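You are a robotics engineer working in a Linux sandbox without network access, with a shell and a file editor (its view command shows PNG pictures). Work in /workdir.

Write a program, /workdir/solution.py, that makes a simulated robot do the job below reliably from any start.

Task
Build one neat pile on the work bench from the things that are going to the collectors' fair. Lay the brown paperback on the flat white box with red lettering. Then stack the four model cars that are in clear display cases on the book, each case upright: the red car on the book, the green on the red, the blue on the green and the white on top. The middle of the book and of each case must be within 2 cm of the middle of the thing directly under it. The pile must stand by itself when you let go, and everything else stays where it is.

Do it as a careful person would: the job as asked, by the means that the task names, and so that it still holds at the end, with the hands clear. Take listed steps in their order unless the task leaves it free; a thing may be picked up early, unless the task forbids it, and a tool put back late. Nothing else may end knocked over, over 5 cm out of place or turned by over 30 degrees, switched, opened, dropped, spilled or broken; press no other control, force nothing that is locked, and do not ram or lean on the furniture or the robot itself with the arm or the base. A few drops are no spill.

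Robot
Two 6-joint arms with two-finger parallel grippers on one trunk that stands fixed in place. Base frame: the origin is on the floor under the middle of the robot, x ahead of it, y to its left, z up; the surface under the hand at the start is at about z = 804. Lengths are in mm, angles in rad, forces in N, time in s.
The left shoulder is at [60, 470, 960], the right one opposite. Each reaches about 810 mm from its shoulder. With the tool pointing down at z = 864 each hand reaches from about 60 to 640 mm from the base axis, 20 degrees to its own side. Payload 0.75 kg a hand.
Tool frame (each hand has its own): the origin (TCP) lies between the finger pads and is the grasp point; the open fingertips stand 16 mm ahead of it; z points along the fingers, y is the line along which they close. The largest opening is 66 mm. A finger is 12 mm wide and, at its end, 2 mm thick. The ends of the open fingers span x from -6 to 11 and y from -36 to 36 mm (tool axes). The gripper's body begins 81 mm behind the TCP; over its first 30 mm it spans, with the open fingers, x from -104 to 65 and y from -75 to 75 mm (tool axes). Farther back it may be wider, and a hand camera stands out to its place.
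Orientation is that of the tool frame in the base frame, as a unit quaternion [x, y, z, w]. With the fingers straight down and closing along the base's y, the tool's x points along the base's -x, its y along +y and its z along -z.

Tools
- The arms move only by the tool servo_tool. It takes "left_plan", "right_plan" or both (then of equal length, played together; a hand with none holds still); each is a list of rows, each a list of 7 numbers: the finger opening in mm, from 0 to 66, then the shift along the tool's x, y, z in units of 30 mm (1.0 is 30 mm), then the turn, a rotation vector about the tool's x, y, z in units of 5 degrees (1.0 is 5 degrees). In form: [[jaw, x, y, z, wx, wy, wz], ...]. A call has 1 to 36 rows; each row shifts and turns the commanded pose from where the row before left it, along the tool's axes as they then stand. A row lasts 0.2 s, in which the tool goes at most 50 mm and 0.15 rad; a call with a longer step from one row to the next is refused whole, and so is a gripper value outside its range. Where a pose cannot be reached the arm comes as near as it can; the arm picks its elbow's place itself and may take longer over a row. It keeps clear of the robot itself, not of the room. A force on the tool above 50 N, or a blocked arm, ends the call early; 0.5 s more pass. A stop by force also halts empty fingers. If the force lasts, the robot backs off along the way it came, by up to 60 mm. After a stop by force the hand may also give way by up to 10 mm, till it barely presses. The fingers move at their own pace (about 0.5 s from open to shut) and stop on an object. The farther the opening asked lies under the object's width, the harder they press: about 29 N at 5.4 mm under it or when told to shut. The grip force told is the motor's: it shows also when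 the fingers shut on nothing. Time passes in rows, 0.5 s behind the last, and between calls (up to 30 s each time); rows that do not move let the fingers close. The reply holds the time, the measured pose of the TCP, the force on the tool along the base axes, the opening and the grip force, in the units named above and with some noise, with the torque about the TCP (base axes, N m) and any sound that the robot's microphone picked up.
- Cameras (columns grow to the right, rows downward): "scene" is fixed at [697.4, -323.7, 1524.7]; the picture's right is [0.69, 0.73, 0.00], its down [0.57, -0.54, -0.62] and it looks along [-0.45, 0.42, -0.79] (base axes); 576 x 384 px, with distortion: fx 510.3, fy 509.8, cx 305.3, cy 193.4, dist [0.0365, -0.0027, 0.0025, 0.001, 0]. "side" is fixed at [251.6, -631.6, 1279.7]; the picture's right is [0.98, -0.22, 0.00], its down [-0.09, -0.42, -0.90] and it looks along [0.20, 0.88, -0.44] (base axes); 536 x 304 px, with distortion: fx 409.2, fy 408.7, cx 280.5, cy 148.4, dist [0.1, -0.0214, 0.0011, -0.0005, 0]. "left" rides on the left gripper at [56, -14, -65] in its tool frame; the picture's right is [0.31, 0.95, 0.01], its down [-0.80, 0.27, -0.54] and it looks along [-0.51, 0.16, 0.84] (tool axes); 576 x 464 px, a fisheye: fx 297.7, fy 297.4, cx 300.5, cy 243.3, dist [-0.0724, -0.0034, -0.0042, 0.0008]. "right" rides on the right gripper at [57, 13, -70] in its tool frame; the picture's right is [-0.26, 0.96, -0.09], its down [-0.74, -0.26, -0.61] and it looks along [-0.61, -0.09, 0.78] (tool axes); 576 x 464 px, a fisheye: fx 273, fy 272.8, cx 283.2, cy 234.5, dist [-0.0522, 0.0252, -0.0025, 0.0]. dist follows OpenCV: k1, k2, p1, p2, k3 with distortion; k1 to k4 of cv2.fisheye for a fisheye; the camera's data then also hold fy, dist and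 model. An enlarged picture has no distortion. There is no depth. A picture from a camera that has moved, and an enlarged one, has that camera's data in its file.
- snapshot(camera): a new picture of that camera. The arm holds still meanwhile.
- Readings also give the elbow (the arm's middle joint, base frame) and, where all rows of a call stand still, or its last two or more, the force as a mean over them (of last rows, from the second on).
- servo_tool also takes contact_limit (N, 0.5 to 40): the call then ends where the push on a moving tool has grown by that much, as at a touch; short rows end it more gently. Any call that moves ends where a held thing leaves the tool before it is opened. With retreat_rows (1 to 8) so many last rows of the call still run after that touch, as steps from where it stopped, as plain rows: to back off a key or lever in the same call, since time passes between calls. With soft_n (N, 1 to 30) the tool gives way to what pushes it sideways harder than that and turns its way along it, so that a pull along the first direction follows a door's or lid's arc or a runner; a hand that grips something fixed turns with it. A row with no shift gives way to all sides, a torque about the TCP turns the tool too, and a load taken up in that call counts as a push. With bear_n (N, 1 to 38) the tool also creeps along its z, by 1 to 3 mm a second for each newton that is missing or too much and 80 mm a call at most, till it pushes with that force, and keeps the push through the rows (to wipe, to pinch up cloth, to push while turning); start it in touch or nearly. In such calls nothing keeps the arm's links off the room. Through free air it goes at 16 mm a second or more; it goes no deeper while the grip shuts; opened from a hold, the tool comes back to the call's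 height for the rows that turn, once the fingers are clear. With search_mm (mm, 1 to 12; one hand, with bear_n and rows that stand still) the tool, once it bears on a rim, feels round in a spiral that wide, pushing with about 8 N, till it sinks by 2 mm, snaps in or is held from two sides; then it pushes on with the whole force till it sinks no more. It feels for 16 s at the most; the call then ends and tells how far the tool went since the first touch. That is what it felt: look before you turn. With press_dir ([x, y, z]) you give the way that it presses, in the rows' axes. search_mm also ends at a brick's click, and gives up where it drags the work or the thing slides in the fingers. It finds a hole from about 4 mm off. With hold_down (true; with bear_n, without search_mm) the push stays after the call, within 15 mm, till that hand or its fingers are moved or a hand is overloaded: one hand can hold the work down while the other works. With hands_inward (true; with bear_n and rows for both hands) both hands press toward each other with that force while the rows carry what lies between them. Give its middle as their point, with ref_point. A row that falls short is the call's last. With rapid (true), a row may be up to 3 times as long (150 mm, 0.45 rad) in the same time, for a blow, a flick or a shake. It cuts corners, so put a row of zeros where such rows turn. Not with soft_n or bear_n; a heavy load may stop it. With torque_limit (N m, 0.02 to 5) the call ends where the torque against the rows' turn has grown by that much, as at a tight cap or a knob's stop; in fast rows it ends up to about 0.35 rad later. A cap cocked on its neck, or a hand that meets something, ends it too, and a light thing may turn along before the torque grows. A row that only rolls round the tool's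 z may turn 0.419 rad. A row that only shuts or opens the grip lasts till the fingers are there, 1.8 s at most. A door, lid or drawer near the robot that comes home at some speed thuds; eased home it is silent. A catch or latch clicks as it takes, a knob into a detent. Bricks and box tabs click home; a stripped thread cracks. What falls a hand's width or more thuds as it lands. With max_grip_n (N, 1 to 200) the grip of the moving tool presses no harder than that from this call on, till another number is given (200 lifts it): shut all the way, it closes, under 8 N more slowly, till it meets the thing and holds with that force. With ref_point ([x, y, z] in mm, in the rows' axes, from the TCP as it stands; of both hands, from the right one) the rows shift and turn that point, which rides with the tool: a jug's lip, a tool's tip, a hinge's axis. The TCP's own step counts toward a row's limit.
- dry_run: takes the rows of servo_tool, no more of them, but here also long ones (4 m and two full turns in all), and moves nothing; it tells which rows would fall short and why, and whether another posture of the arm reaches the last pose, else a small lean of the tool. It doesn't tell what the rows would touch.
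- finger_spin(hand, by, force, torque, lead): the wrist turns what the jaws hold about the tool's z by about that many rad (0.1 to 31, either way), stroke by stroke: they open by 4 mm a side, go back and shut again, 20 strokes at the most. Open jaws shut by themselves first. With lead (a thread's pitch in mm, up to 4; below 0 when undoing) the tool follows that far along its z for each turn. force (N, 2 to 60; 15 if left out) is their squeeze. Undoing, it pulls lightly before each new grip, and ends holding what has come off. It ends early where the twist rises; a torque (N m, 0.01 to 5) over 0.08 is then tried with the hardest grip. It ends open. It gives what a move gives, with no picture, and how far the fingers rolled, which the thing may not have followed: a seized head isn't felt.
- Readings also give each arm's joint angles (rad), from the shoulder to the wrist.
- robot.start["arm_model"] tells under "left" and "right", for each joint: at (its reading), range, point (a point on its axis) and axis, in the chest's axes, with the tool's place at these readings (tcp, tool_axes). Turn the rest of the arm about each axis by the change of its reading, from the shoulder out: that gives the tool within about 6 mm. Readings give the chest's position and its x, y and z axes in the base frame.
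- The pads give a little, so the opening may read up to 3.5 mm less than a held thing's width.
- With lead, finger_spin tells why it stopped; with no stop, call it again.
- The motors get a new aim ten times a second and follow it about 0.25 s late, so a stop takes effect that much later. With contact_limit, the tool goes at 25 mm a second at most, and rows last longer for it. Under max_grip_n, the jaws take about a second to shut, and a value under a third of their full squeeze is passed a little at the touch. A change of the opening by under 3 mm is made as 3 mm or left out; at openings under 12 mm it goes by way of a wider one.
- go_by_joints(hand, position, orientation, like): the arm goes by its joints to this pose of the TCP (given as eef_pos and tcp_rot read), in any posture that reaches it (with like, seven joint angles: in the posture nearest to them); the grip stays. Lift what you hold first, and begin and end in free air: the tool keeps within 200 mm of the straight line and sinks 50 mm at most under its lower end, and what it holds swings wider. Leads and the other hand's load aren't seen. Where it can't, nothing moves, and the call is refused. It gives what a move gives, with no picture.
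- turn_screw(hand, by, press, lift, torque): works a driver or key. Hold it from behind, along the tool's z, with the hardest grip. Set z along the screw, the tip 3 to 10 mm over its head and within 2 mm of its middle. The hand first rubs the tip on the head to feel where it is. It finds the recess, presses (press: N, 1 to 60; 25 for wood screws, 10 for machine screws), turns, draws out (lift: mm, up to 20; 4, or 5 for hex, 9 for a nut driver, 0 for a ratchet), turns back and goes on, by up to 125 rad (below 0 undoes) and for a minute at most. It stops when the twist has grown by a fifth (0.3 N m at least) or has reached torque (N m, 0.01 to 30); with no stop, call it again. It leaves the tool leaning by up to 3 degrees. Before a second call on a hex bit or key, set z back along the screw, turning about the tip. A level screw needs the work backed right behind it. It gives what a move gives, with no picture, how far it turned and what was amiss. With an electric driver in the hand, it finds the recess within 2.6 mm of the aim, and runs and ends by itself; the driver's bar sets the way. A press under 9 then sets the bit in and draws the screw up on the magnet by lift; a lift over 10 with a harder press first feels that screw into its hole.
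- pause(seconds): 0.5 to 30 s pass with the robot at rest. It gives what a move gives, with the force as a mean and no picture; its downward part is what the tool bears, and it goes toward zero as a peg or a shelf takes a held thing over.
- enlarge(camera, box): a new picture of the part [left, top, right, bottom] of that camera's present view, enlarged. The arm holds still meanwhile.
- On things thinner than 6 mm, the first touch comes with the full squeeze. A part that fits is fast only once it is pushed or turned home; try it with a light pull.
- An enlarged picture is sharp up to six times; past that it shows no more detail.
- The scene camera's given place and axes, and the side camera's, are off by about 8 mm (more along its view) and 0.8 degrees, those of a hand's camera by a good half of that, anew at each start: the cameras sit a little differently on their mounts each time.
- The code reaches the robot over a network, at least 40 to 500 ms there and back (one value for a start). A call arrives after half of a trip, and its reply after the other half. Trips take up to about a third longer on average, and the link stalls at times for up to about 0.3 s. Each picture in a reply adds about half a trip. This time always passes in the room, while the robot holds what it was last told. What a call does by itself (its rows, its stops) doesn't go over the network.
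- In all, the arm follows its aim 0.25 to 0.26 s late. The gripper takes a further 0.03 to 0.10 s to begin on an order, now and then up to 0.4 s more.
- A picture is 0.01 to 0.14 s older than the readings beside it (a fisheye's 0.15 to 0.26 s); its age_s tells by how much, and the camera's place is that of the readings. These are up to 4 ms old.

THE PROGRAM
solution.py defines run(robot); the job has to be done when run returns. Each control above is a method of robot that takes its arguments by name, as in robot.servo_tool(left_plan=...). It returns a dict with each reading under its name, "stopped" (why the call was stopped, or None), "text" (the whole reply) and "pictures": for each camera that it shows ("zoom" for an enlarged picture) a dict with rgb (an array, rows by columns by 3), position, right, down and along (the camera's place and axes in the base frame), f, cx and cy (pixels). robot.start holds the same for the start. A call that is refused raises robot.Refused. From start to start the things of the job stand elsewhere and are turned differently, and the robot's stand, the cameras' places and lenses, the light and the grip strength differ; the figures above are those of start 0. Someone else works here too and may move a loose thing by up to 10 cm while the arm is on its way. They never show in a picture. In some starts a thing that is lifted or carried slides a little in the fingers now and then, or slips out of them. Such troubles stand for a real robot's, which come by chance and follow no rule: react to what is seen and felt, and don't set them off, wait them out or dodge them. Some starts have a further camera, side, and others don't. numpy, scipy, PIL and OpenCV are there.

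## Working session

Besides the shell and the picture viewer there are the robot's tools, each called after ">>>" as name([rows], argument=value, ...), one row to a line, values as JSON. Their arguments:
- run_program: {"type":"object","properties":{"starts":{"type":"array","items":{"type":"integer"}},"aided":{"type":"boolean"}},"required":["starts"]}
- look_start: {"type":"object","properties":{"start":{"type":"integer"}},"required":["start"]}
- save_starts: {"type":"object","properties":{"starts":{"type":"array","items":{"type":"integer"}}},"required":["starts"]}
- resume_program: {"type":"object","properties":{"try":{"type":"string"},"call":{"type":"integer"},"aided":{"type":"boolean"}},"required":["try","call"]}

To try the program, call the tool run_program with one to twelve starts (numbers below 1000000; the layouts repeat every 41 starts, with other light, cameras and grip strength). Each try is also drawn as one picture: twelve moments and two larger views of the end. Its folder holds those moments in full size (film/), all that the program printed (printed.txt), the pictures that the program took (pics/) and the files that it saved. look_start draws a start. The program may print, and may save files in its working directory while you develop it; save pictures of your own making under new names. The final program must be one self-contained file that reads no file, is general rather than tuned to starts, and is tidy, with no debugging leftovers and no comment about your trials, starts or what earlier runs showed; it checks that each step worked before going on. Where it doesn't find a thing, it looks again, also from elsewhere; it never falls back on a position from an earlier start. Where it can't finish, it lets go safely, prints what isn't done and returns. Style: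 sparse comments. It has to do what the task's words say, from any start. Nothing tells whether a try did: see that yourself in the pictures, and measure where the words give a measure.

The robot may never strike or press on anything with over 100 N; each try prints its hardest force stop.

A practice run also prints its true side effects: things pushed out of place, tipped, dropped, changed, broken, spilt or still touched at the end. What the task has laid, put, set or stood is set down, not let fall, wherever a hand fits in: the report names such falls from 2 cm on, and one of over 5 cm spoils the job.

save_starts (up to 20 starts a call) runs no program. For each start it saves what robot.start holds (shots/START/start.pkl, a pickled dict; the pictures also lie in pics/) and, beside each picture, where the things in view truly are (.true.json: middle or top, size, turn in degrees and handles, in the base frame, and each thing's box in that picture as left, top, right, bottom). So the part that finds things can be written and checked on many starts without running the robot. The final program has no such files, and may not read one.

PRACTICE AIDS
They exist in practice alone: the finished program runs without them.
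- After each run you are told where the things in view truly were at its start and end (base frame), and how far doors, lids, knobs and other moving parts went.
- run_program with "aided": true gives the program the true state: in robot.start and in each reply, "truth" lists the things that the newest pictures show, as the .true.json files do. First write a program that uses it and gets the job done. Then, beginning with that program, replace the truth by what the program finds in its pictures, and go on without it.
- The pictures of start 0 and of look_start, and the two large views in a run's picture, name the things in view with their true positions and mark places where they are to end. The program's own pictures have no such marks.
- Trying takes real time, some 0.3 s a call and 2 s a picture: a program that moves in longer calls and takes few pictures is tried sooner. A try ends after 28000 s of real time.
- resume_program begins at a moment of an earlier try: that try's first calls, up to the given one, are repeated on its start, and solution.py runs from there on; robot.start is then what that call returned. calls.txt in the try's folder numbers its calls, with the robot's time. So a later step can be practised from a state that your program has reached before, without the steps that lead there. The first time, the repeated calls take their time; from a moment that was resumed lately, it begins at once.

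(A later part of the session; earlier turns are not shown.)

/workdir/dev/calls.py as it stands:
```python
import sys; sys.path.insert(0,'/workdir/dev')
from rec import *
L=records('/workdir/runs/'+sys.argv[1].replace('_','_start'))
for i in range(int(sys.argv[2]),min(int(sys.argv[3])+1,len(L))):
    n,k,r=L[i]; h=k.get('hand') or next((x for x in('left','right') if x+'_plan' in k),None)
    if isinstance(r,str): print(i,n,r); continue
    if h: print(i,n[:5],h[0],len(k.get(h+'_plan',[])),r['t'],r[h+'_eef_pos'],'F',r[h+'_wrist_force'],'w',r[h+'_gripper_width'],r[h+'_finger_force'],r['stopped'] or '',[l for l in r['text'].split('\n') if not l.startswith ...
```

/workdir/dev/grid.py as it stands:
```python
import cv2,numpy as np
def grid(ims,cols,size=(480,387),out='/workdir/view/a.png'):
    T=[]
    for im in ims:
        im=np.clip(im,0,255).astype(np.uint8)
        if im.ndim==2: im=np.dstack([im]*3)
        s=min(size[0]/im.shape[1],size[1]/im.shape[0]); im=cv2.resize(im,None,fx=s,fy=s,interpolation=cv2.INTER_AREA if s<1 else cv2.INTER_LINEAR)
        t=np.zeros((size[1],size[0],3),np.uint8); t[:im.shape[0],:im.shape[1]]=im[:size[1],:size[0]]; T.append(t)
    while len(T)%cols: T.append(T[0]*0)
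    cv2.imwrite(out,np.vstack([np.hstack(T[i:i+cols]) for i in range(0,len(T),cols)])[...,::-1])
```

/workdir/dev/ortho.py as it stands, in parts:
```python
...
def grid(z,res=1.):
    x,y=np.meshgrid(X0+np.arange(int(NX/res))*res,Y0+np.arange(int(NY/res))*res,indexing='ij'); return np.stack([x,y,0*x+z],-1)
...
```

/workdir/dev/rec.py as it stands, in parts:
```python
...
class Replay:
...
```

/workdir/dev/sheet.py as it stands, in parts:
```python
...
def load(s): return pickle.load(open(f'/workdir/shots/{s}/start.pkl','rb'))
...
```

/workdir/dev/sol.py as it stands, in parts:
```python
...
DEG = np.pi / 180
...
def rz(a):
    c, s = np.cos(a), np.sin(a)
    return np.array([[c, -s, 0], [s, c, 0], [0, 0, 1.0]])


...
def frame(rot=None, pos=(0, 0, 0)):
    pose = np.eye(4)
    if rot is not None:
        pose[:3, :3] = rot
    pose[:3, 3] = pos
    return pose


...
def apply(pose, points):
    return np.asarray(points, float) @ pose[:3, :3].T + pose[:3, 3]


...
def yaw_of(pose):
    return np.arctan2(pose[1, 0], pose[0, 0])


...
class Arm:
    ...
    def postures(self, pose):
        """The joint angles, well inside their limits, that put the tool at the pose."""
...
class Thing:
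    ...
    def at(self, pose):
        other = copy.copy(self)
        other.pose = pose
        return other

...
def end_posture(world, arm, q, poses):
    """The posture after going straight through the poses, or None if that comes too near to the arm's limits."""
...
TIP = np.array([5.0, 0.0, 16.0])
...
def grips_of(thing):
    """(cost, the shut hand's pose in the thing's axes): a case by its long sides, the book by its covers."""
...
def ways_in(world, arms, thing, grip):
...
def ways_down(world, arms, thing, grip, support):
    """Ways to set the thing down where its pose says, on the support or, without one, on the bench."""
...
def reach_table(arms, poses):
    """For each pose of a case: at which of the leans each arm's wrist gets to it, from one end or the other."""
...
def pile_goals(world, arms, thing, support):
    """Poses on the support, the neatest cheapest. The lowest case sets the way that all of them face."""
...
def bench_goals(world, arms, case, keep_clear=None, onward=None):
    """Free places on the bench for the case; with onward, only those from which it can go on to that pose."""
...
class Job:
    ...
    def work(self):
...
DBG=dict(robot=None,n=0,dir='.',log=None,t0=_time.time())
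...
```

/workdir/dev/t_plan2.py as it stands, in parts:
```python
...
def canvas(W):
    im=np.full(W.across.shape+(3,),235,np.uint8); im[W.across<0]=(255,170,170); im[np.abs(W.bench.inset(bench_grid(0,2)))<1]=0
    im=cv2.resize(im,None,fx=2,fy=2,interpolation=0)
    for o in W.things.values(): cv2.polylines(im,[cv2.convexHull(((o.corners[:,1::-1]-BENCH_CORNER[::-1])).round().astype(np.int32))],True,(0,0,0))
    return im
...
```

View /workdir/view/a.png

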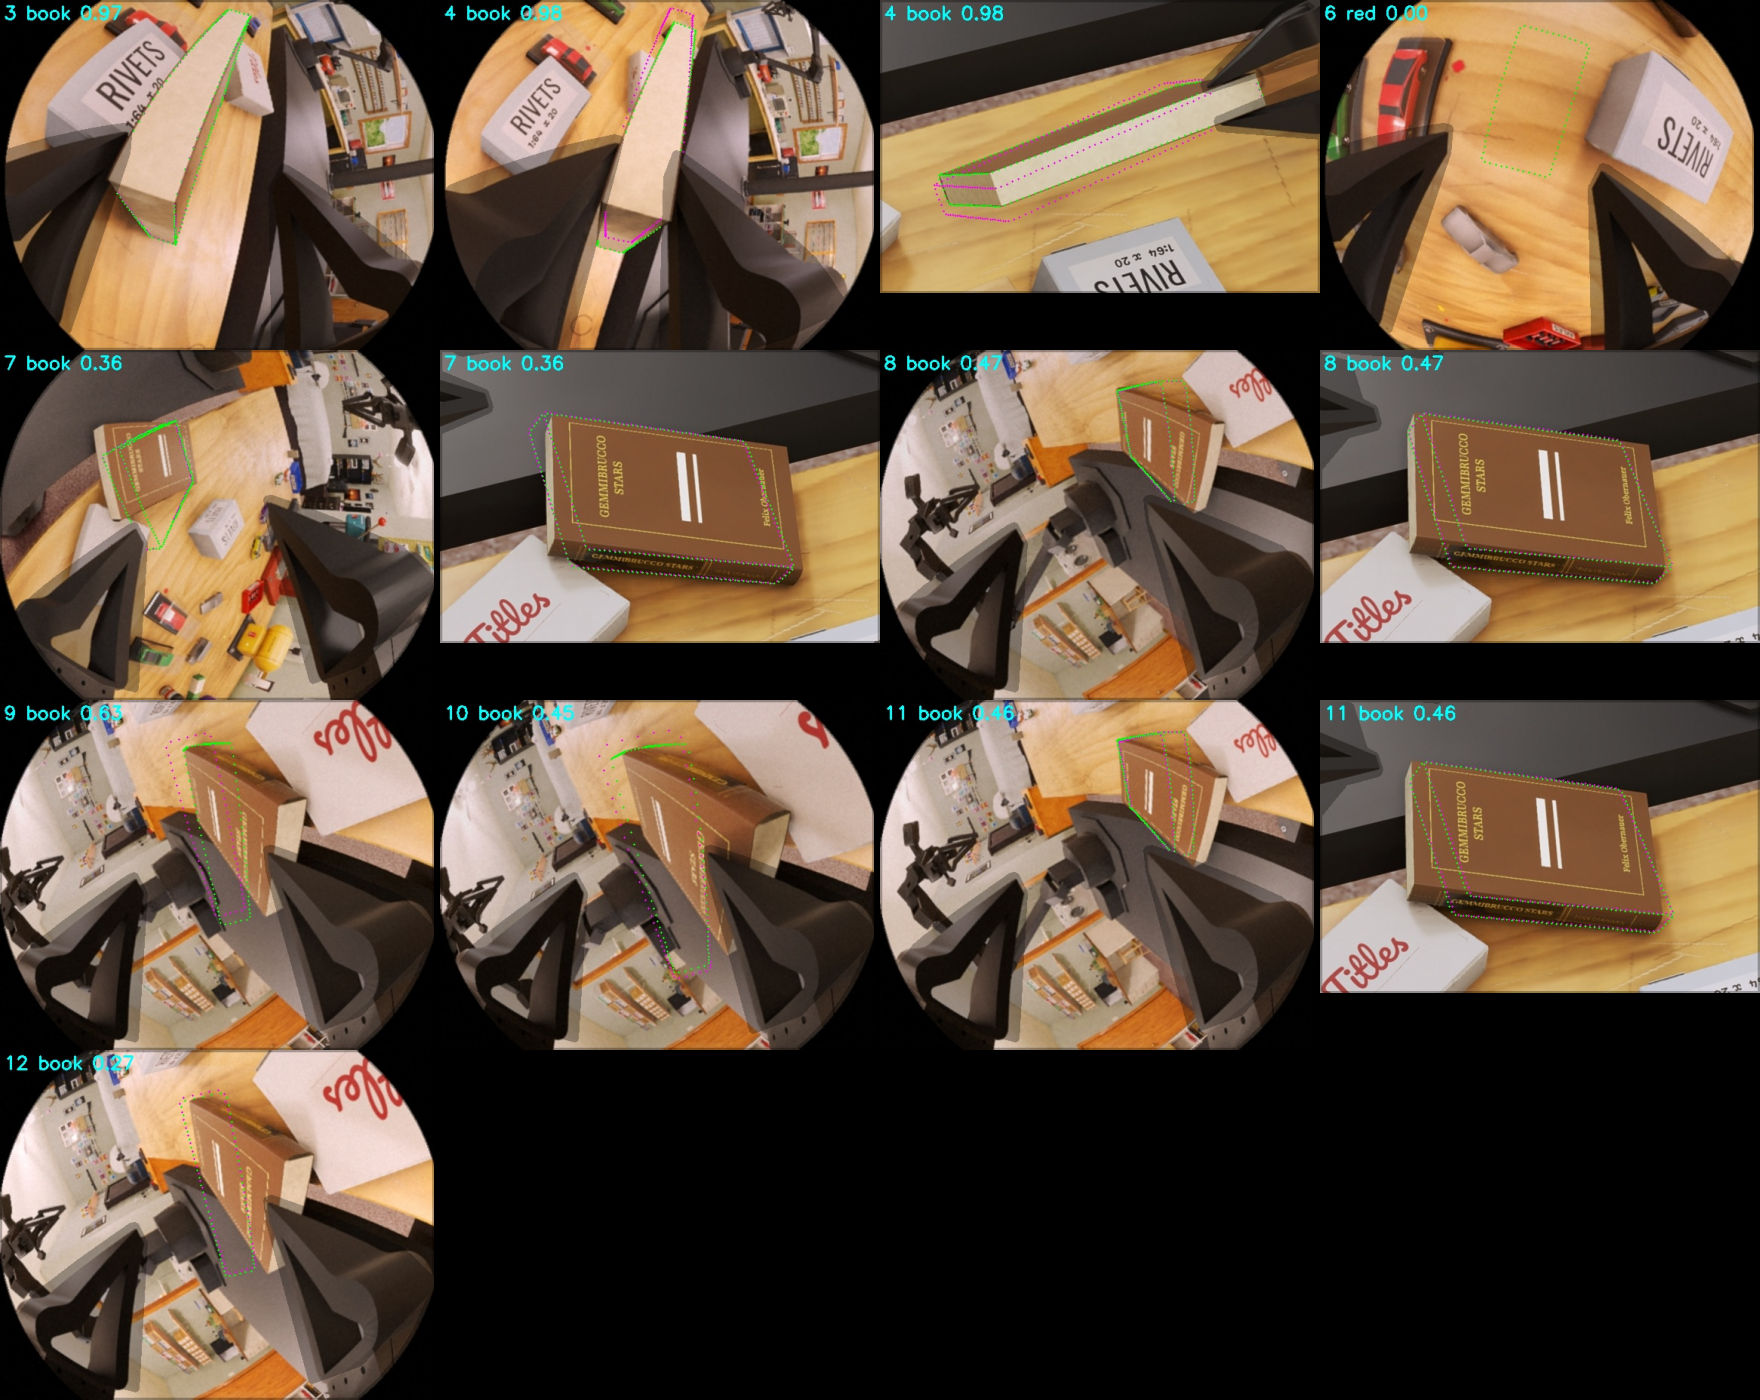

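```bash
cd /workdir && cat > dev/replay.py <<'E'
import sys,os,pickle; sys.path.insert(0,'/workdir/dev')
import sol
from sol import *
from rec import *
def rundir(a): return '/workdir/runs/'+a.replace('_','_start')
def upto(a,n):
    r=Replay(rundir(a)); r.log=r.log[:n+1]; os.makedirs('/workdir/runs/000_start0',exist_ok=True); DBG.update(robot=r,dir='/workdir/runs/000_start0')
    job=Job(r)
    try: job.work()
    except End as e: print('END',r.n,e)
    return job
E
cat > dev/t_dbg.py <<'E'
from replay import *
job=upto('013_11',303)
for a in job.arms: a.robot=None
pickle.dump((job.world,job.arms),open('/tmp/w11.pk','wb'))
f=sol.find_things
def g(views,bench,known):
    for v in views: v.features={}
    if known: pickle.dump((views,bench,known),open('/workdir/cache/v40.pk','wb'))
    return f(views,bench,known)
sol.find_things=g
upto('013_40',127)
E
export OMP_NUM_THREADS=1; time python dev/t_dbg.py; cat > dev/t_dbg2.py <<'E'
from t_plan2 import *
W,arms=pickle.load(open('/tmp/w11.pk','rb')); T=W.things; c=T['white']
goals=pile_goals(W,arms,c,T['blue'])
for cost,g in grips_of(c):
    I=[w for w in ways_in(W,arms,c,g) if w.cost<50]
    if I and cost<5: print('in',round(cost,1),apply(g,TIP),g[:3,2],g[:3,0],round(I[0].cost,1),[[end_posture(W,a,q,I[0].poses) is not None for q in a.postures(I[0].poses[0])] for a in arms])
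for k,(cc,p) in enumerate(goals[:6]):
    n=[sum(end_posture(W,a,q,w.poses) is not None for cost,g in grips_of(c) for pp in (p,p@frame(rz(np.pi))) for w in ways_down(W,arms,c.at(pp),g,T['blue']) if w.cost<50 for q in a.postures(w.poses[0])) for a in arms]
    print(round(yaw_of(p)/DEG),n,reach_table(arms,p).astype(int))
print(len(bench_goals(W,arms,c,onward=goals[0][1])))
grid([canvas(W)[::-1,::-1]],1,(800,430))
E
python dev/t_dbg2.py; python dev/calls.py 013_11 238 246;  python dev/calls.py 013_40 59 67
```

```text
the right arm stopped: stopped in row 11 (right hand): the held thing left the tool; the commanded pose is now the measured one
no way to move the white
END 304 end of log
the left arm stopped: stopped in row 11 (left hand): the held thing left the tool; the commanded pose is now the measured one
END 128 end of log
in 2.0 [-12.1   0.  -10. ] [ 0.5  0.  -0.9] [-0.9  0.  -0.5] 0.0 [[], []]
in 4.0 [-12.1   0.    4. ] [ 0.5  0.  -0.9] [-0.9  0.  -0.5] 0.0 [[], []]
in 0.6 [  1.9   0.  -10. ] [ 0.5  0.  -0.9] [0.9 0.  0.5] 0.0 [[], []]
in 2.6 [1.9 0.  4. ] [ 0.5  0.  -0.9] [0.9 0.  0.5] 0.0 [[], []]
in 4.0 [-12.1   0.    4. ] [ 0.5  0.  -0.9] [0.9 0.  0.5] 0.0 [[], [False, False]]
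in 1.2 [ 2.5  0.  -9.6] [ 0.6  0.  -0.8] [-0.8  0.  -0.6] 0.0 [[], [False, False]]
in 3.2 [2.5 0.  4.4] [ 0.6  0.  -0.8] [-0.8  0.  -0.6] 0.0 [[], [False, False]]
in 4.6 [-11.5   0.    4.4] [ 0.6  0.  -0.8] [-0.8  0.  -0.6] 0.0 [[], [False, False]]
in 2.6 [16.5  0.  -9.6] [ 0.6  0.  -0.8] [-0.8  0.  -0.6] 0.0 [[], [False, False]]
in 4.6 [16.5  0.   4.4] [ 0.6  0.  -0.8] [-0.8  0.  -0.6] 0.0 [[], [False, False]]
in 4.6 [16.5  0.   4.4] [ 0.6  0.  -0.8] [0.8 0.  0.6] 3.5 [[], [False, False]]
in 4.0 [3.  0.  4.9] [ 0.8  0.  -0.7] [-0.7  0.  -0.8] 0.3 [[], [False, False]]
in 3.3 [17.   0.  -9.1] [ 0.8  0.  -0.7] [-0.7  0.  -0.8] 0.0 [[], [False, False]]
127 [84, 0] [[1 1 1 1 1 1 0 0 0 0 0 0]]
157 [364, 0] [[1 1 1 1 1 1 0 0 0 0 0 0]]
-173 [326, 108] [[1 1 1 1 1 1 0 0 0 0 1 1]]
-143 [40, 260] [[1 1 1 1 1 1 0 0 0 1 1 1]]
-113 [368, 90] [[1 1 1 1 1 1 0 0 1 1 1 1]]
-83 [356, 268] [[1 1 1 1 1 1 0 0 0 1 1 1]]
16
238 servo r 6 356.4 [556.4, -93.0, 850.7] F [-15.9, -7.1, 2.0] w 66.0 0.1  
239 servo r 3 357.8 [557.5, -91.2, 840.5] F [-26.5, -14.8, 2.8] w 66.0 0.1  
242 servo r 2 360.9 [559.1, -90.2, 840.3] F [3.5, 0.8, 3.5] w 49.3 22.3  
243 servo r 13 364.5 [559.6, -90.1, 906.9] F [16.8, 7.4, 1.8] w 0.0 16.2 stopped in row 11 (right hand): the held thing left the tool; the commanded pose is now the measured one ['stopped in row 11 (right hand): the held thing left the tool; the commanded pose is now the measured one']
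244 servo r 2 366.1 [559.4, -90.2, 906.8] F [-8.6, -3.2, -2.1] w 66.0 0.0  
245 servo r 1 367.1 [555.9, -91.4, 891.7] F [-27.1, -13.0, -0.6] w 66.0 0.1  
246 go_by r 0 369.0 [472.0, -306.3, 1063.7] F [19.0, 5.6, 5.8] w 66.0 0.0  
60 servo l 8 97.5 [382.7, 348.3, 914.1] F [11.9, 0.4, -4.4] w 23.4 21.4  
61 servo l 2 98.7 [382.7, 348.3, 914.1] F [11.5, 0.6, -4.0] w 23.4 22.1  
62 servo l 13 102.1 [381.6, 349.9, 985.9] F [-0.3, -0.3, -12.6] w 22.5 19.3  
66 servo l 18 107.8 [341.0, 248.5, 986.2] F [-1.6, -1.3, 0.0] w 0.0 17.7 stopped in row 11 (left hand): the held thing left the tool; the commanded pose is now the measured one ['stopped in row 11 (left hand): the held thing left the tool; the commanded pose is now the measured one']
67 servo l 2 109.4 [341.0, 248.5, 986.2] F [-0.7, -0.9, -1.1] w 65.7 0.1  
real	1m20.015s
user	1m20.968s
sys	0m0.732s
```

```bash
cd /workdir && ls && wc -l src/*.py && cat build.sh && cat src/a_geom.py
```

```text
build.sh
cache
dev
pics
runs
shots
solution.py
src
start0
view
  134 src/a_geom.py
  236 src/b_view.py
   66 src/c_edges.py
  232 src/d_arm.py
  326 src/e_things.py
  180 src/f_world.py
  347 src/g_plan.py
  113 src/h_eyes.py
  275 src/i_job.py
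 1909 total
#!/bin/bash
cd /workdir; cat src/*.py dev/dbg.py > dev/sol.py; cat src/*.py | grep -v '# dbg$' > dev/final.py
"""Stacks the paperback and the four cased model cars on the flat white box."""
import collections
import copy
import functools
import itertools

import cv2
import numpy as np
from scipy import ndimage
from scipy.spatial import cKDTree
from scipy.spatial.transform import Rotation

HANDS = ("left", "right")
CARS = ("red", "green", "blue", "white")
PILE = ("box", "book") + CARS
UP = np.array([0.0, 0.0, 1.0])
DEG = np.pi / 180
CORNERS = np.array(list(itertools.product((-1.0, 1.0), repeat=3)))
BALL = np.r_[np.eye(3), -np.eye(3), CORNERS / np.sqrt(3)]


class GiveUp(Exception):
    """The job cannot be carried further."""


class Retry(Exception):
    """A step did not work; the hand has to back off and the bench to be looked at again."""


# ---------------------------------------------------------------- geometry

def rx(a):
    c, s = np.cos(a), np.sin(a)
    return np.array([[1.0, 0, 0], [0, c, -s], [0, s, c]])


def ry(a):
    c, s = np.cos(a), np.sin(a)
    return np.array([[c, 0, s], [0, 1.0, 0], [-s, 0, c]])


def rz(a):
    c, s = np.cos(a), np.sin(a)
    return np.array([[c, -s, 0], [s, c, 0], [0, 0, 1.0]])


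def exp_rot(w):
    return cv2.Rodrigues(np.asarray(w, float))[0]


def log_rot(rot):
    return Rotation.from_matrix(rot).as_rotvec()


def frame(rot=None, pos=(0, 0, 0)):
    pose = np.eye(4)
    if rot is not None:
        pose[:3, :3] = rot
    pose[:3, 3] = pos
    return pose


def inverse(pose):
    return frame(pose[:3, :3].T, -pose[:3, :3].T @ pose[:3, 3])


def apply(pose, points):
    return np.asarray(points, float) @ pose[:3, :3].T + pose[:3, 3]


def shifted(pose, shift):
    return frame(pose[:3, :3], pose[:3, 3] + shift)


def nudged(pose, delta):
    """Shifts by delta[:3] and turns about its own origin by delta[3:6], both in outer axes."""
    return frame(exp_rot(delta[3:6]) @ pose[:3, :3], pose[:3, 3] + delta[:3])


def difference(a, b):
    return np.r_[b[:3, 3] - a[:3, 3], log_rot(b[:3, :3] @ a[:3, :3].T)]


def turned_about(pose, point, turn):
    rot = exp_rot(turn)
    return frame(rot @ pose[:3, :3], point + rot @ (pose[:3, 3] - point))


def unit(v):
    return v / np.maximum(np.linalg.norm(v, axis=-1, keepdims=True), 1e-9)


def ramp(value, low, high):
    return np.clip((value - low) / (high - low), 0, 1).astype(np.float32)


def lattice(half, step):
    return np.stack(np.meshgrid(*(np.linspace(-h, h, int(np.ceil(2 * h / step)) + 1) for h in half)), -1).reshape(-1, 3)


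def skin(half, step):
    points = lattice(half, step)
    return points[np.any(np.abs(points) > np.array(half) - 0.1, 1)]


def yaw_of(pose):
    return np.arctan2(pose[1, 0], pose[0, 0])


def wrap(angle, period=2 * np.pi):
    return (angle + period / 2) % period - period / 2


def tool_rot(heading, lean=0.0, roll=0.0):
    """Fingers down, leaning toward the heading, rolled about their own axis."""
    return rz(heading) @ ry(np.pi - lean) @ rz(roll)


def least_squares(residuals, x, scale, rounds=6):
    """Gauss-Newton; residuals(x) gives (rows weighted robustly, plain rows). Returns x and its covariance."""
    x, scale = np.array(x, float), np.asarray(scale, float)
    for _ in range(rounds):
        robust, plain = residuals(x)
        now = np.r_[robust, plain]
        jac = np.array([np.concatenate(residuals(x + 1e-3 * s)) - now for s in np.diag(scale)]).T * 1e3
        weight = np.r_[1 / (1 + (robust / 2) ** 2), np.ones(len(plain))]
        cov = np.linalg.inv(jac.T @ (jac * weight[:, None]) + 1e-6 * np.eye(len(x)))
        step = cov @ jac.T @ (now * weight)
        x -= step * scale
        if np.abs(step).max() < 2e-3:
            break
    return x, cov * np.outer(scale, scale)
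```

```bash
cd /workdir && cat src/g_plan.py
```

```text
# ---------------------------------------------------------------- planning

TIP = np.array([5.0, 0.0, 16.0])
LEANS = (0, 15, 28, 39, 49, 58)

# A way in runs through hover, ready, inside, shut and lifted; a way down through above, down, released, out and away.
Way = collections.namedtuple("Way", "cost poses jaw thing")
Plan = collections.namedtuple("Plan", "cost arm grip posture way_in way_down")


def backed(pose, distance):
    return shifted(pose, -distance * pose[:3, 2])


def tightness(gap):
    return np.inf if gap < 0 else max(0.0, 1 - gap / 10) ** 2 * 6


def grips_of(thing):
    """(cost, the shut hand's pose in the thing's axes): a case by its long sides, the book by its covers."""
    grips = []
    if thing.cased:
        for lean, heading, roll, along, depth in itertools.product(LEANS, (0, np.pi), (0, np.pi), (0, -14, 14, -28, 28), (30, 16)):
            if lean or not roll:
                rot = tool_rot(heading, lean * DEG, roll)
                grips.append(((lean / 35) ** 2 + (along / 12) ** 2 + 2 * (depth < 25),
                              frame(rot, (along, 0, thing.half[2] - depth) - rot @ (TIP - 4 * UP))))
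        return grips
    for heading, aside, depth, roll in itertools.product(np.arange(0, 360, 15) * DEG, range(-36, 37, 12), (21, 26, 32), (-1, 1)):
        way, foot = rz(heading)[:, 0], rz(heading)[:, 1] * aside
        entry = np.min((thing.half + np.sign(way) * foot)[:2] / np.maximum(np.abs(way[:2]), 1e-6))
        tips, rot = foot + (depth - entry) * way, tool_rot(heading, np.pi / 2, roll * np.pi / 2)
        inside = np.min((thing.half - np.abs(tips))[:2])
        if inside > 15 and depth > entry / 4.1:
            grips.append(((aside / 18) ** 2 + max(0, 25 - inside) / 4, frame(rot, tips - rot @ TIP)))
    return grips


def opened(book, grip, tilt, gap):
    """The open hand, tilted down, with its lower finger just under the book where the grip holds it;
    and the same hand drawn out from under the book."""
    way, upper = unit(grip[:3, 2] * [1, 1, 0]), np.sign(grip[2, 1])
    rot = tool_rot(np.arctan2(way[1], way[0]), np.pi / 2 - tilt, upper * np.pi / 2)
    pose = frame(rot, apply(grip, TIP) - 20 * (1 - np.cos(tilt)) * way - rot @ (TIP - [0, upper * OPEN / 2, 0]))
    finger = apply(pose, np.linspace(*finger_sections(OPEN, -upper)[:2, :2], 29).reshape(-1, 3))
    under = finger[np.all(np.abs(finger[:, :2]) < book.half[:2] + 2, 1) | (np.arange(len(finger)) < 2)]
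    pose = shifted(pose, -(under[:, 2].max() + book.half[2] + gap) * UP)
    return book.pose @ pose, book.pose @ shifted(pose, (np.ptp(under @ way) + 18) * (np.tan(tilt / 3) * UP - way))


def lifted(world, thing, pose):
    return shifted(pose, max(30, world.bench.level + CLUTTER_HEIGHT + 15 - thing.bottom) * UP)


def ways_in(world, arms, thing, grip):
    grasp, ways = thing.pose @ grip, []
    if thing.cased:
        ready = shifted(grasp, (thing.top + 16 - apply(grasp, TIP)[2]) * UP)
        if not any(arm.postures(grasp) and arm.postures(ready) for arm in arms):
            return []
        for jaw in (OPEN, 61.0, 57.0):
            points = hand_points(jaw)
            firm, loose = world.gap(grasp, points, CARS), world.gap(grasp, points, [thing.name])
            if firm > 0 and loose > -9:
                ends = world.gap(grasp, points[points[:, 2] > 15], [thing.name])
                cost = tightness(2 * firm) + tightness(ends + 2.5) * 2 + max(0, -loose) + (OPEN - jaw) / 4
                ways.append(Way(cost, [backed(ready, 50), ready, grasp, grasp, lifted(world, thing, grasp)], jaw, thing))
            if loose > 6:
                break
        return sorted(ways, key=lambda way: way.cost)[:1]
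    for tilt in (6, 12, 18, 25, 32, 39):
        inside, ready = opened(thing, grip, tilt * DEG, 5)
        if any(arm.postures(inside) and arm.postures(ready) for arm in arms):
            hover = shifted(ready, 90 * UP - 20 * unit(ready[:3, 2] * [1, 1, 0]))
            gap = world.gap([inside, between(inside, ready, 0.5), ready, between(ready, hover, 0.4)], hand_points(OPEN), ["book"])
            shut = pivoted(thing, grip, min(0.6 * tilt + 4, 22) * DEG, thing)
            gap = min(gap, world.gap(shut, hand_points(22.0), ["book"]))
            cost = tightness(gap + 2) + (tilt / 20) ** 2 + world.doubt(apply(grasp, TIP)) / 5
            ways.append(Way(cost, [hover, ready, inside, shut, lifted(world, thing, shut)], OPEN, thing))
            if gap > 8:
                break
    return ways


def far_side(thing, tool):
    """The outward normal of the thing's side that the tool points to."""
    return max((s * thing.pose[:3, i] for i in (0, 1) for s in (1, -1)), key=lambda v: v @ tool[:3, 2])


def pivoted(book, grip, angle, support):
    """The hand that holds its side of the book raised, while the far side rests on the support's edge."""
    outward, normal = far_side(support, book.pose @ grip), book.pose[:3, 2]
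    reach = min(((thing.corners - book.centre) @ outward).max() for thing in (support, book))
    return turned_about(book.pose @ grip, book.centre + reach * outward - book.half[2] * normal, angle * np.cross(normal, outward))


def ways_down(world, arms, thing, grip, support):
    """Ways to set the thing down where its pose says, on the support or, without one, on the bench."""
    if thing.cased:
        down = thing.pose @ grip
        out = backed(down, min(75, (thing.top + 12 - apply(down, TIP)[2]) / max(0.1, -down[2, 2])))
        poses = [shifted(down, 28 * UP), down, down, out, shifted(backed(out, 30), 10 * UP)]
        if not any(arm.postures(down) and arm.postures(poses[0]) for arm in arms):
            return []
        return [Way(tightness(2 * world.gap([down, out], hand_points(OPEN), [thing.name])), poses, OPEN, thing)]
    ways, beneath = [], ["book"] + ([support.name] if support else [])
    tips = apply(thing.pose @ grip, TIP + np.outer((-6, 6), (1, 0, 0))) * [1, 1, 0]
    for offset in range(0, 18, 2):
        book = thing.at(shifted(thing.pose, -offset * far_side(support or thing, thing.pose @ grip)))
        if support is None or support.distance(tips + book.centre - thing.centre + support.centre[2] * UP).min() > 4.5:
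            break
    else:
        return []
    down = pivoted(book, grip, (12 if support else 16) * DEG, support or book)
    if not any(arm.postures(down) for arm in arms):
        return []
    footprint = apply(book.pose, lattice(book.half * [1, 1, 0], 12) + 4 * UP)
    room = min(world.gap(down, hand_points(22.0), beneath), world.clearance(footprint, beneath).min() - 3)
    for tilt in (19, 25, 31, 37) if room > 0 else ():
        released, out = opened(book, grip, tilt * DEG, 5.5)
        away = shifted(out, 90 * UP - 20 * unit(out[:3, 2] * [1, 1, 0]))
        gap = world.gap([between(down, released, 0.8), released, out, between(out, away, 0.4)], hand_points(OPEN), beneath)
        if world.gap(released, hand_points(OPEN), ["book"]) > 0:
            ways.append(Way(tightness(min(gap, room)) + (tilt / 25) ** 2 + (offset / 6) ** 2 + world.doubt(footprint) / 8,
                            [shifted(down, 55 * UP), down, released, out, away], OPEN, book))
        if gap > 8:
            break
    return sorted(ways, key=lambda way: way.cost)[:3]


def route_down(world, arm, q, grip, way):
    """The legs that carry the thing to the start of the way down, if the arm can go on from there."""
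    world = world.having(without=[way.thing.name], slack=world.slack)
    if all(end_posture(world, arm, p, way.poses) is None for p in arm.postures(way.poses[0]) if p[4] * q[4] > 0):
        return None
    points = np.r_[hand_points(50.0 if way.thing.cased else 22.0), load_points(way.thing, grip, 8)]
    return carry_route(world, arm, q, way.poses[0], points)


def all_ways_down(world, arms, thing, grip, goals, support):
    ways = (way._replace(cost=way.cost + extra) for extra, pose in goals for way in ways_down(world, arms, thing.at(pose), grip, support))
    return sorted((way for way in ways if way.cost < np.inf), key=lambda way: way.cost)


def plan_transfer(world, arms, thing, goals, support=None):
    """The cheapest plan to take the thing to one of the goals, which are (cost, pose); None if there is none."""
    best, least = None, min((extra for extra, _ in goals), default=np.inf)
    for cost, grip in sorted(grips_of(thing), key=lambda g: g[0]):
        budget = (best.cost - 1 if best else 1e3) - cost
        entries = [way for way in ways_in(world, arms, thing, grip) if way.cost + least < budget] if least < budget else []
        wanted = [goal for goal in goals if any(goal[0] + way.cost < budget for way in entries)]
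        pairs = itertools.product(entries, all_ways_down(world, arms, thing, grip, wanted, support))
        for way_in, way_down in sorted(pairs, key=lambda pair: pair[0].cost + pair[1].cost):
            total = cost + way_in.cost + way_down.cost
            for arm in arms:
                for posture in arm.postures(way_in.poses[0]) if total < (best.cost if best else np.inf) else ():
                    q = end_posture(world, arm, posture, way_in.poses) if arm.postures(way_down.poses[0]) else None
                    if q is not None and route_down(world, arm, q, grip, way_down):
                        best = Plan(total, arm, grip, posture, way_in, way_down)
    return best


def plan_push(world, arms, book, shift, support=None):
    """The cheapest plan to slide the flat book with both fingertips, square to one of its sides; None if there is none."""
    way, best, beneath = unit(shift), None, ["book"] + ([support.name] if support else [])
    cover = apply(book.pose, lattice(book.half * [1, 1, 0], 12) + 4 * UP)
    room = [world.clearance(cover + step, beneath).min() for step in np.linspace(0 * shift, shift, 16)]
    if min(room) < min(room[0] - 1.5, 3):
        return None
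    for lean, roll, jaw in itertools.product((35, 55, 15, -5, -25), (0, np.pi), (OPEN, 40.0, 20.0)):
        rot = tool_rot(np.arctan2(way[1], way[0]), lean * DEG, roll)
        touch = frame(rot, book.centre - rot @ TIP)
        points = apply(touch, hand_points(jaw)[:, :3])
        touch = shifted(touch, ((book.corners @ way).min() - (points[points[:, 2] < book.top + 2] @ way).max()) * way)
        ready, end, out = (shifted(touch, step) for step in (-10 * way, shift, shift - 10 * way))
        poses = [shifted(ready, 80 * UP), ready, end, out, shifted(out, 80 * UP)]
        cost = tightness(2 * world.gap(through(poses), hand_points(jaw), ["book"])) + ((lean - 35) / 40) ** 2 + (OPEN - jaw) / 15
        for arm in arms:
            for posture in arm.postures(poses[0]) if cost < (best.cost if best else np.inf) else ():
                if end_posture(world, arm, posture, poses) is not None:
                    best = Plan(cost, arm, None, posture, Way(cost, poses, jaw, book), Way(0, [], jaw, book.at(shifted(book.pose, shift))))
    return best


# ---------------------------------------------------------------- what to do next

def resting_on(thing, support, yaw):
    return frame(rz(yaw), (*support.centre[:2], support.centre[2] + support.half[2] + thing.half[2]))


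def offset_on(thing, support):
    """How far the thing's middle is from the support's; infinite unless it lies flat on it."""
    miss = thing.centre - resting_on(thing, support, 0)[:3, 3]
    return np.hypot(*miss[:2]) if thing.level and abs(miss[2]) < 8 else np.inf


def pile_count(things):
    """How many things of the pile, from the box up, are in their places."""
    for count, name in enumerate(PILE):
        if name not in things or (count and offset_on(things[name], things[PILE[count - 1]]) > 16.5):
            return count
    return len(PILE)


def reach_table(arms, poses):
    """For each pose of a case: at which of the leans each arm's wrist gets to it, from one end or the other."""
    poses, leans, table = np.reshape(poses, (-1, 4, 4)), np.outer((1, -1), LEANS).ravel() * DEG, []
    for arm in arms:
        wrists = (arm.links[2] + 12) * np.c_[np.sin(leans), 0 * leans, np.cos(leans)] + 25 * UP
        span = np.linalg.norm(wrists @ poses[:, :3, :3].transpose(0, 2, 1) + poses[:, None, :3, 3] - arm.shoulder, axis=2)
        table.append(((span > 230) & (span < arm.reach - 12)).reshape(len(poses), 2, -1).any(1))
    return np.concatenate(table, 1)


def pile_goals(world, arms, thing, support):
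    """Poses on the support, the neatest cheapest. The lowest case sets the way that all of them face."""
    goals = []
    for turn in range(0, 360, 30):
        pose = resting_on(thing, support, yaw_of(support.pose) + turn * DEG)
        cost = (25 if support.cased else 5) * (turn % 180 > 0) + 9 * (turn % 90 > 0)
        for level, name in enumerate(CARS[1:] if thing.name == CARS[0] else (), 1):
            there = reach_table(arms, shifted(pose, 2 * level * thing.half[2] * UP))
            here = reach_table(arms, world.things[name].pose) if name in world.things else there
            cost += 30 * (not there.any()) + 2 * (not (here & there).any())
        goals.append((cost, pose))
    least = min(cost for cost, _ in goals)
    return [(cost - least, pose) for cost, pose in goals]


def bench_goals(world, arms, case, keep_clear=None, onward=None):
    """Free places on the bench for the case; with onward, only those from which it can go on to that pose."""
    level = world.bench.level
    poses = np.array([frame(rz(yaw * DEG), (x, y, level + case.half[2]))
                      for x, y, yaw in itertools.product(range(270, 560, 28), range(-364, 365, 28), range(0, 180, 45))])
    points = lattice(case.half * [1, 1, 0], 26) @ poses[:, :3, :3].transpose(0, 2, 1) + poses[:, None, :3, 3] + 6 * UP
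    free = (world.clearance(points, [case.name]).min(1) > 28) & (world.bench.inset(points).min(1) > 15)
    if "box" in world.things:
        free &= np.linalg.norm((points - world.things["box"].centre)[..., :2], axis=2).min(1) > 135
    if keep_clear is not None:
        free &= cKDTree(keep_clear).query(points)[0].min(1) > 45
    table = reach_table(arms, poses)
    free &= (table & reach_table(arms, case.pose)).any(1) | (not case.level)
    if onward is not None:
        free &= (table & reach_table(arms, onward)).any(1)
    poses, goals = poses[free], []
    cost = np.linalg.norm(poses[:, :3, 3] - case.centre, axis=1) / 150 - table[free].mean(1) * 4
    for i in np.argsort(cost):
        if len(goals) < 16 and all(np.abs(poses[i] - pose)[:2] @ [40, 40, 0, 1] @ [1, 1] > 70 for _, pose in goals):
            goals += [(cost[i] - cost.min(), poses[i] @ frame(rz(turn))) for turn in (0, np.pi)]
    return goals


def swept(plans):
    """Points of the hand and of the things where the plans bring them."""
    points = []
    for plan in plans:
        start, end = plan.way_in.thing, plan.way_down.thing
        points += [apply(pose, hand_points(OPEN)[::2, :3]) for pose in plan.way_in.poses + plan.way_down.poses]
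        points += [end.at(pose).surface for pose in (through([start.pose, end.pose]) if plan.grip is None else [end.pose])]
    return np.concatenate(points)


def plans_over_edge(world, arms, book, box):
    """Slides a book that lies flat on the bench, sideways first if need be, until it can be taken at the edge."""
    sides = [s * book.pose[:3, i] * [1, 1, 0] for i in (0, 1) for s in (1, -1)]
    for aside, way in itertools.product(sorted(range(-180, 181, 30), key=abs), sorted(sides, key=lambda v: v[0])[:2]):
        shift = aside * np.cross(UP, way)
        moved = book.at(shifted(book.pose, shift))
        gain = world.bench.inset(moved.centre) - world.bench.inset(moved.centre + way)
        length = min(world.bench.inset(moved.centre) - 20, world.bench.inset(moved.corners).min() + 55)
        plans = [plan_push(world, arms, book, shift)] if aside and gain > 0.5 else []
        if gain > 0.5 and length > 4 and all(plans):
            plans.append(plan_push(world.having(moved), arms, moved, length / gain * way))
            if plans[-1]:
                moved = plans[-1].way_down.thing
                plans.append(plan_transfer(world.having(moved), arms, moved, pile_goals(world, arms, book, box), box))
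                if plans[-1]:
                    return plans
    return []


def plans_to_pile(world, arms, thing, support):
    """The steps that bring the thing onto the support, with everything else left where it is."""
    goals = pile_goals(world, arms, thing, support)
    direct = plan_transfer(world, arms, thing, goals, support)
    if thing.cased and (not direct or direct.way_down.cost > 12):
        spots = bench_goals(world, arms, thing, onward=min(goals, key=lambda goal: goal[0])[1])
        for _ in range(3):
            first = plan_transfer(world, arms, thing, spots)
            if not first:
                break
            moved = first.way_down.thing
            second = plan_transfer(world.having(moved), arms, moved, goals, support)
            if second and (not direct or second.cost + 6 < direct.cost):
                return [first, second]
            spots = [spot for spot in spots if np.linalg.norm(spot[1][:3, 3] - moved.centre) > 1]
    if not direct and not thing.cased and thing.level and thing.bottom < world.bench.level + 8:
        return plans_over_edge(world, arms, thing, support)
    return [direct] if direct else []


def hemmed_in(world, arms, book):
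    """A case that could hardly be taken any more with the book there and the pile grown on it, or None."""
    world, below = world.having(book), book
    for case in [world.things[name] for name in CARS if name in world.things]:
        if book.distance(case.centre) < 130:
            plan = plan_transfer(world, arms, case, bench_goals(world, arms, case))
            if not plan or plan.cost - plan.way_down.cost > 8:
                return case
        below = case.at(resting_on(case, below, yaw_of(book.pose)))
        world = world.having(below)
    return None


def next_plan(world, arms, may_centre):
    things, count = world.things, pile_count(world.things)
    book, box = things["book"], things["box"]
    strays = [things[name] for name in PILE[max(count + 1, 2):] if name in things and things[name].bottom > world.bench.level + 10]
    if strays:
        case = max(strays, key=lambda thing: thing.top)
        return plan_transfer(world, arms, case, bench_goals(world, arms, case))
    if count < 3 and may_centre and offset_on(book, box) < 50:
        miss = (box.centre - book.centre) @ book.pose[:3, :2]
        for i in np.argsort(-np.abs(miss)):
            plan = abs(miss[i]) > 6.5 and plan_push(world, arms, book, miss[i] * book.pose[:3, i] * [1, 1, 0], box)
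            if plan:
                return plan
    thing, support = things[PILE[count]], things[PILE[count - 1]]
    plans = plans_to_pile(world, arms, thing, support)
    cost = max(plan.cost for plan in plans) if plans else np.inf
    loose = [name for name in PILE[count + 1:] if name in things and book.distance(things[name].surface).min() > 4]
    if cost > 12:
        easier = plans_to_pile(world.having(without=loose), arms, thing, support)
        if easier:
            points = swept(easier)
            blockers = sorted((things[name].distance(points).min(), name) for name in loose)
            blockers = [things[name] for room, name in blockers if room < 12]
            for case in blockers if max(plan.cost for plan in easier) + 3 * len(blockers) < cost else ():
                plan = plan_transfer(world, arms, case, bench_goals(world, arms, case, points))
                if plan and plan.cost < cost - 4:
                    return plan
    case = hemmed_in(world, arms, plans[-1].way_down.thing) if plans and thing is book else None
    if case and case.name in loose:
        return plan_transfer(world, arms, case, bench_goals(world, arms, case, swept(plans))) or plans[0]
    return plans[0] if plans else None
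```

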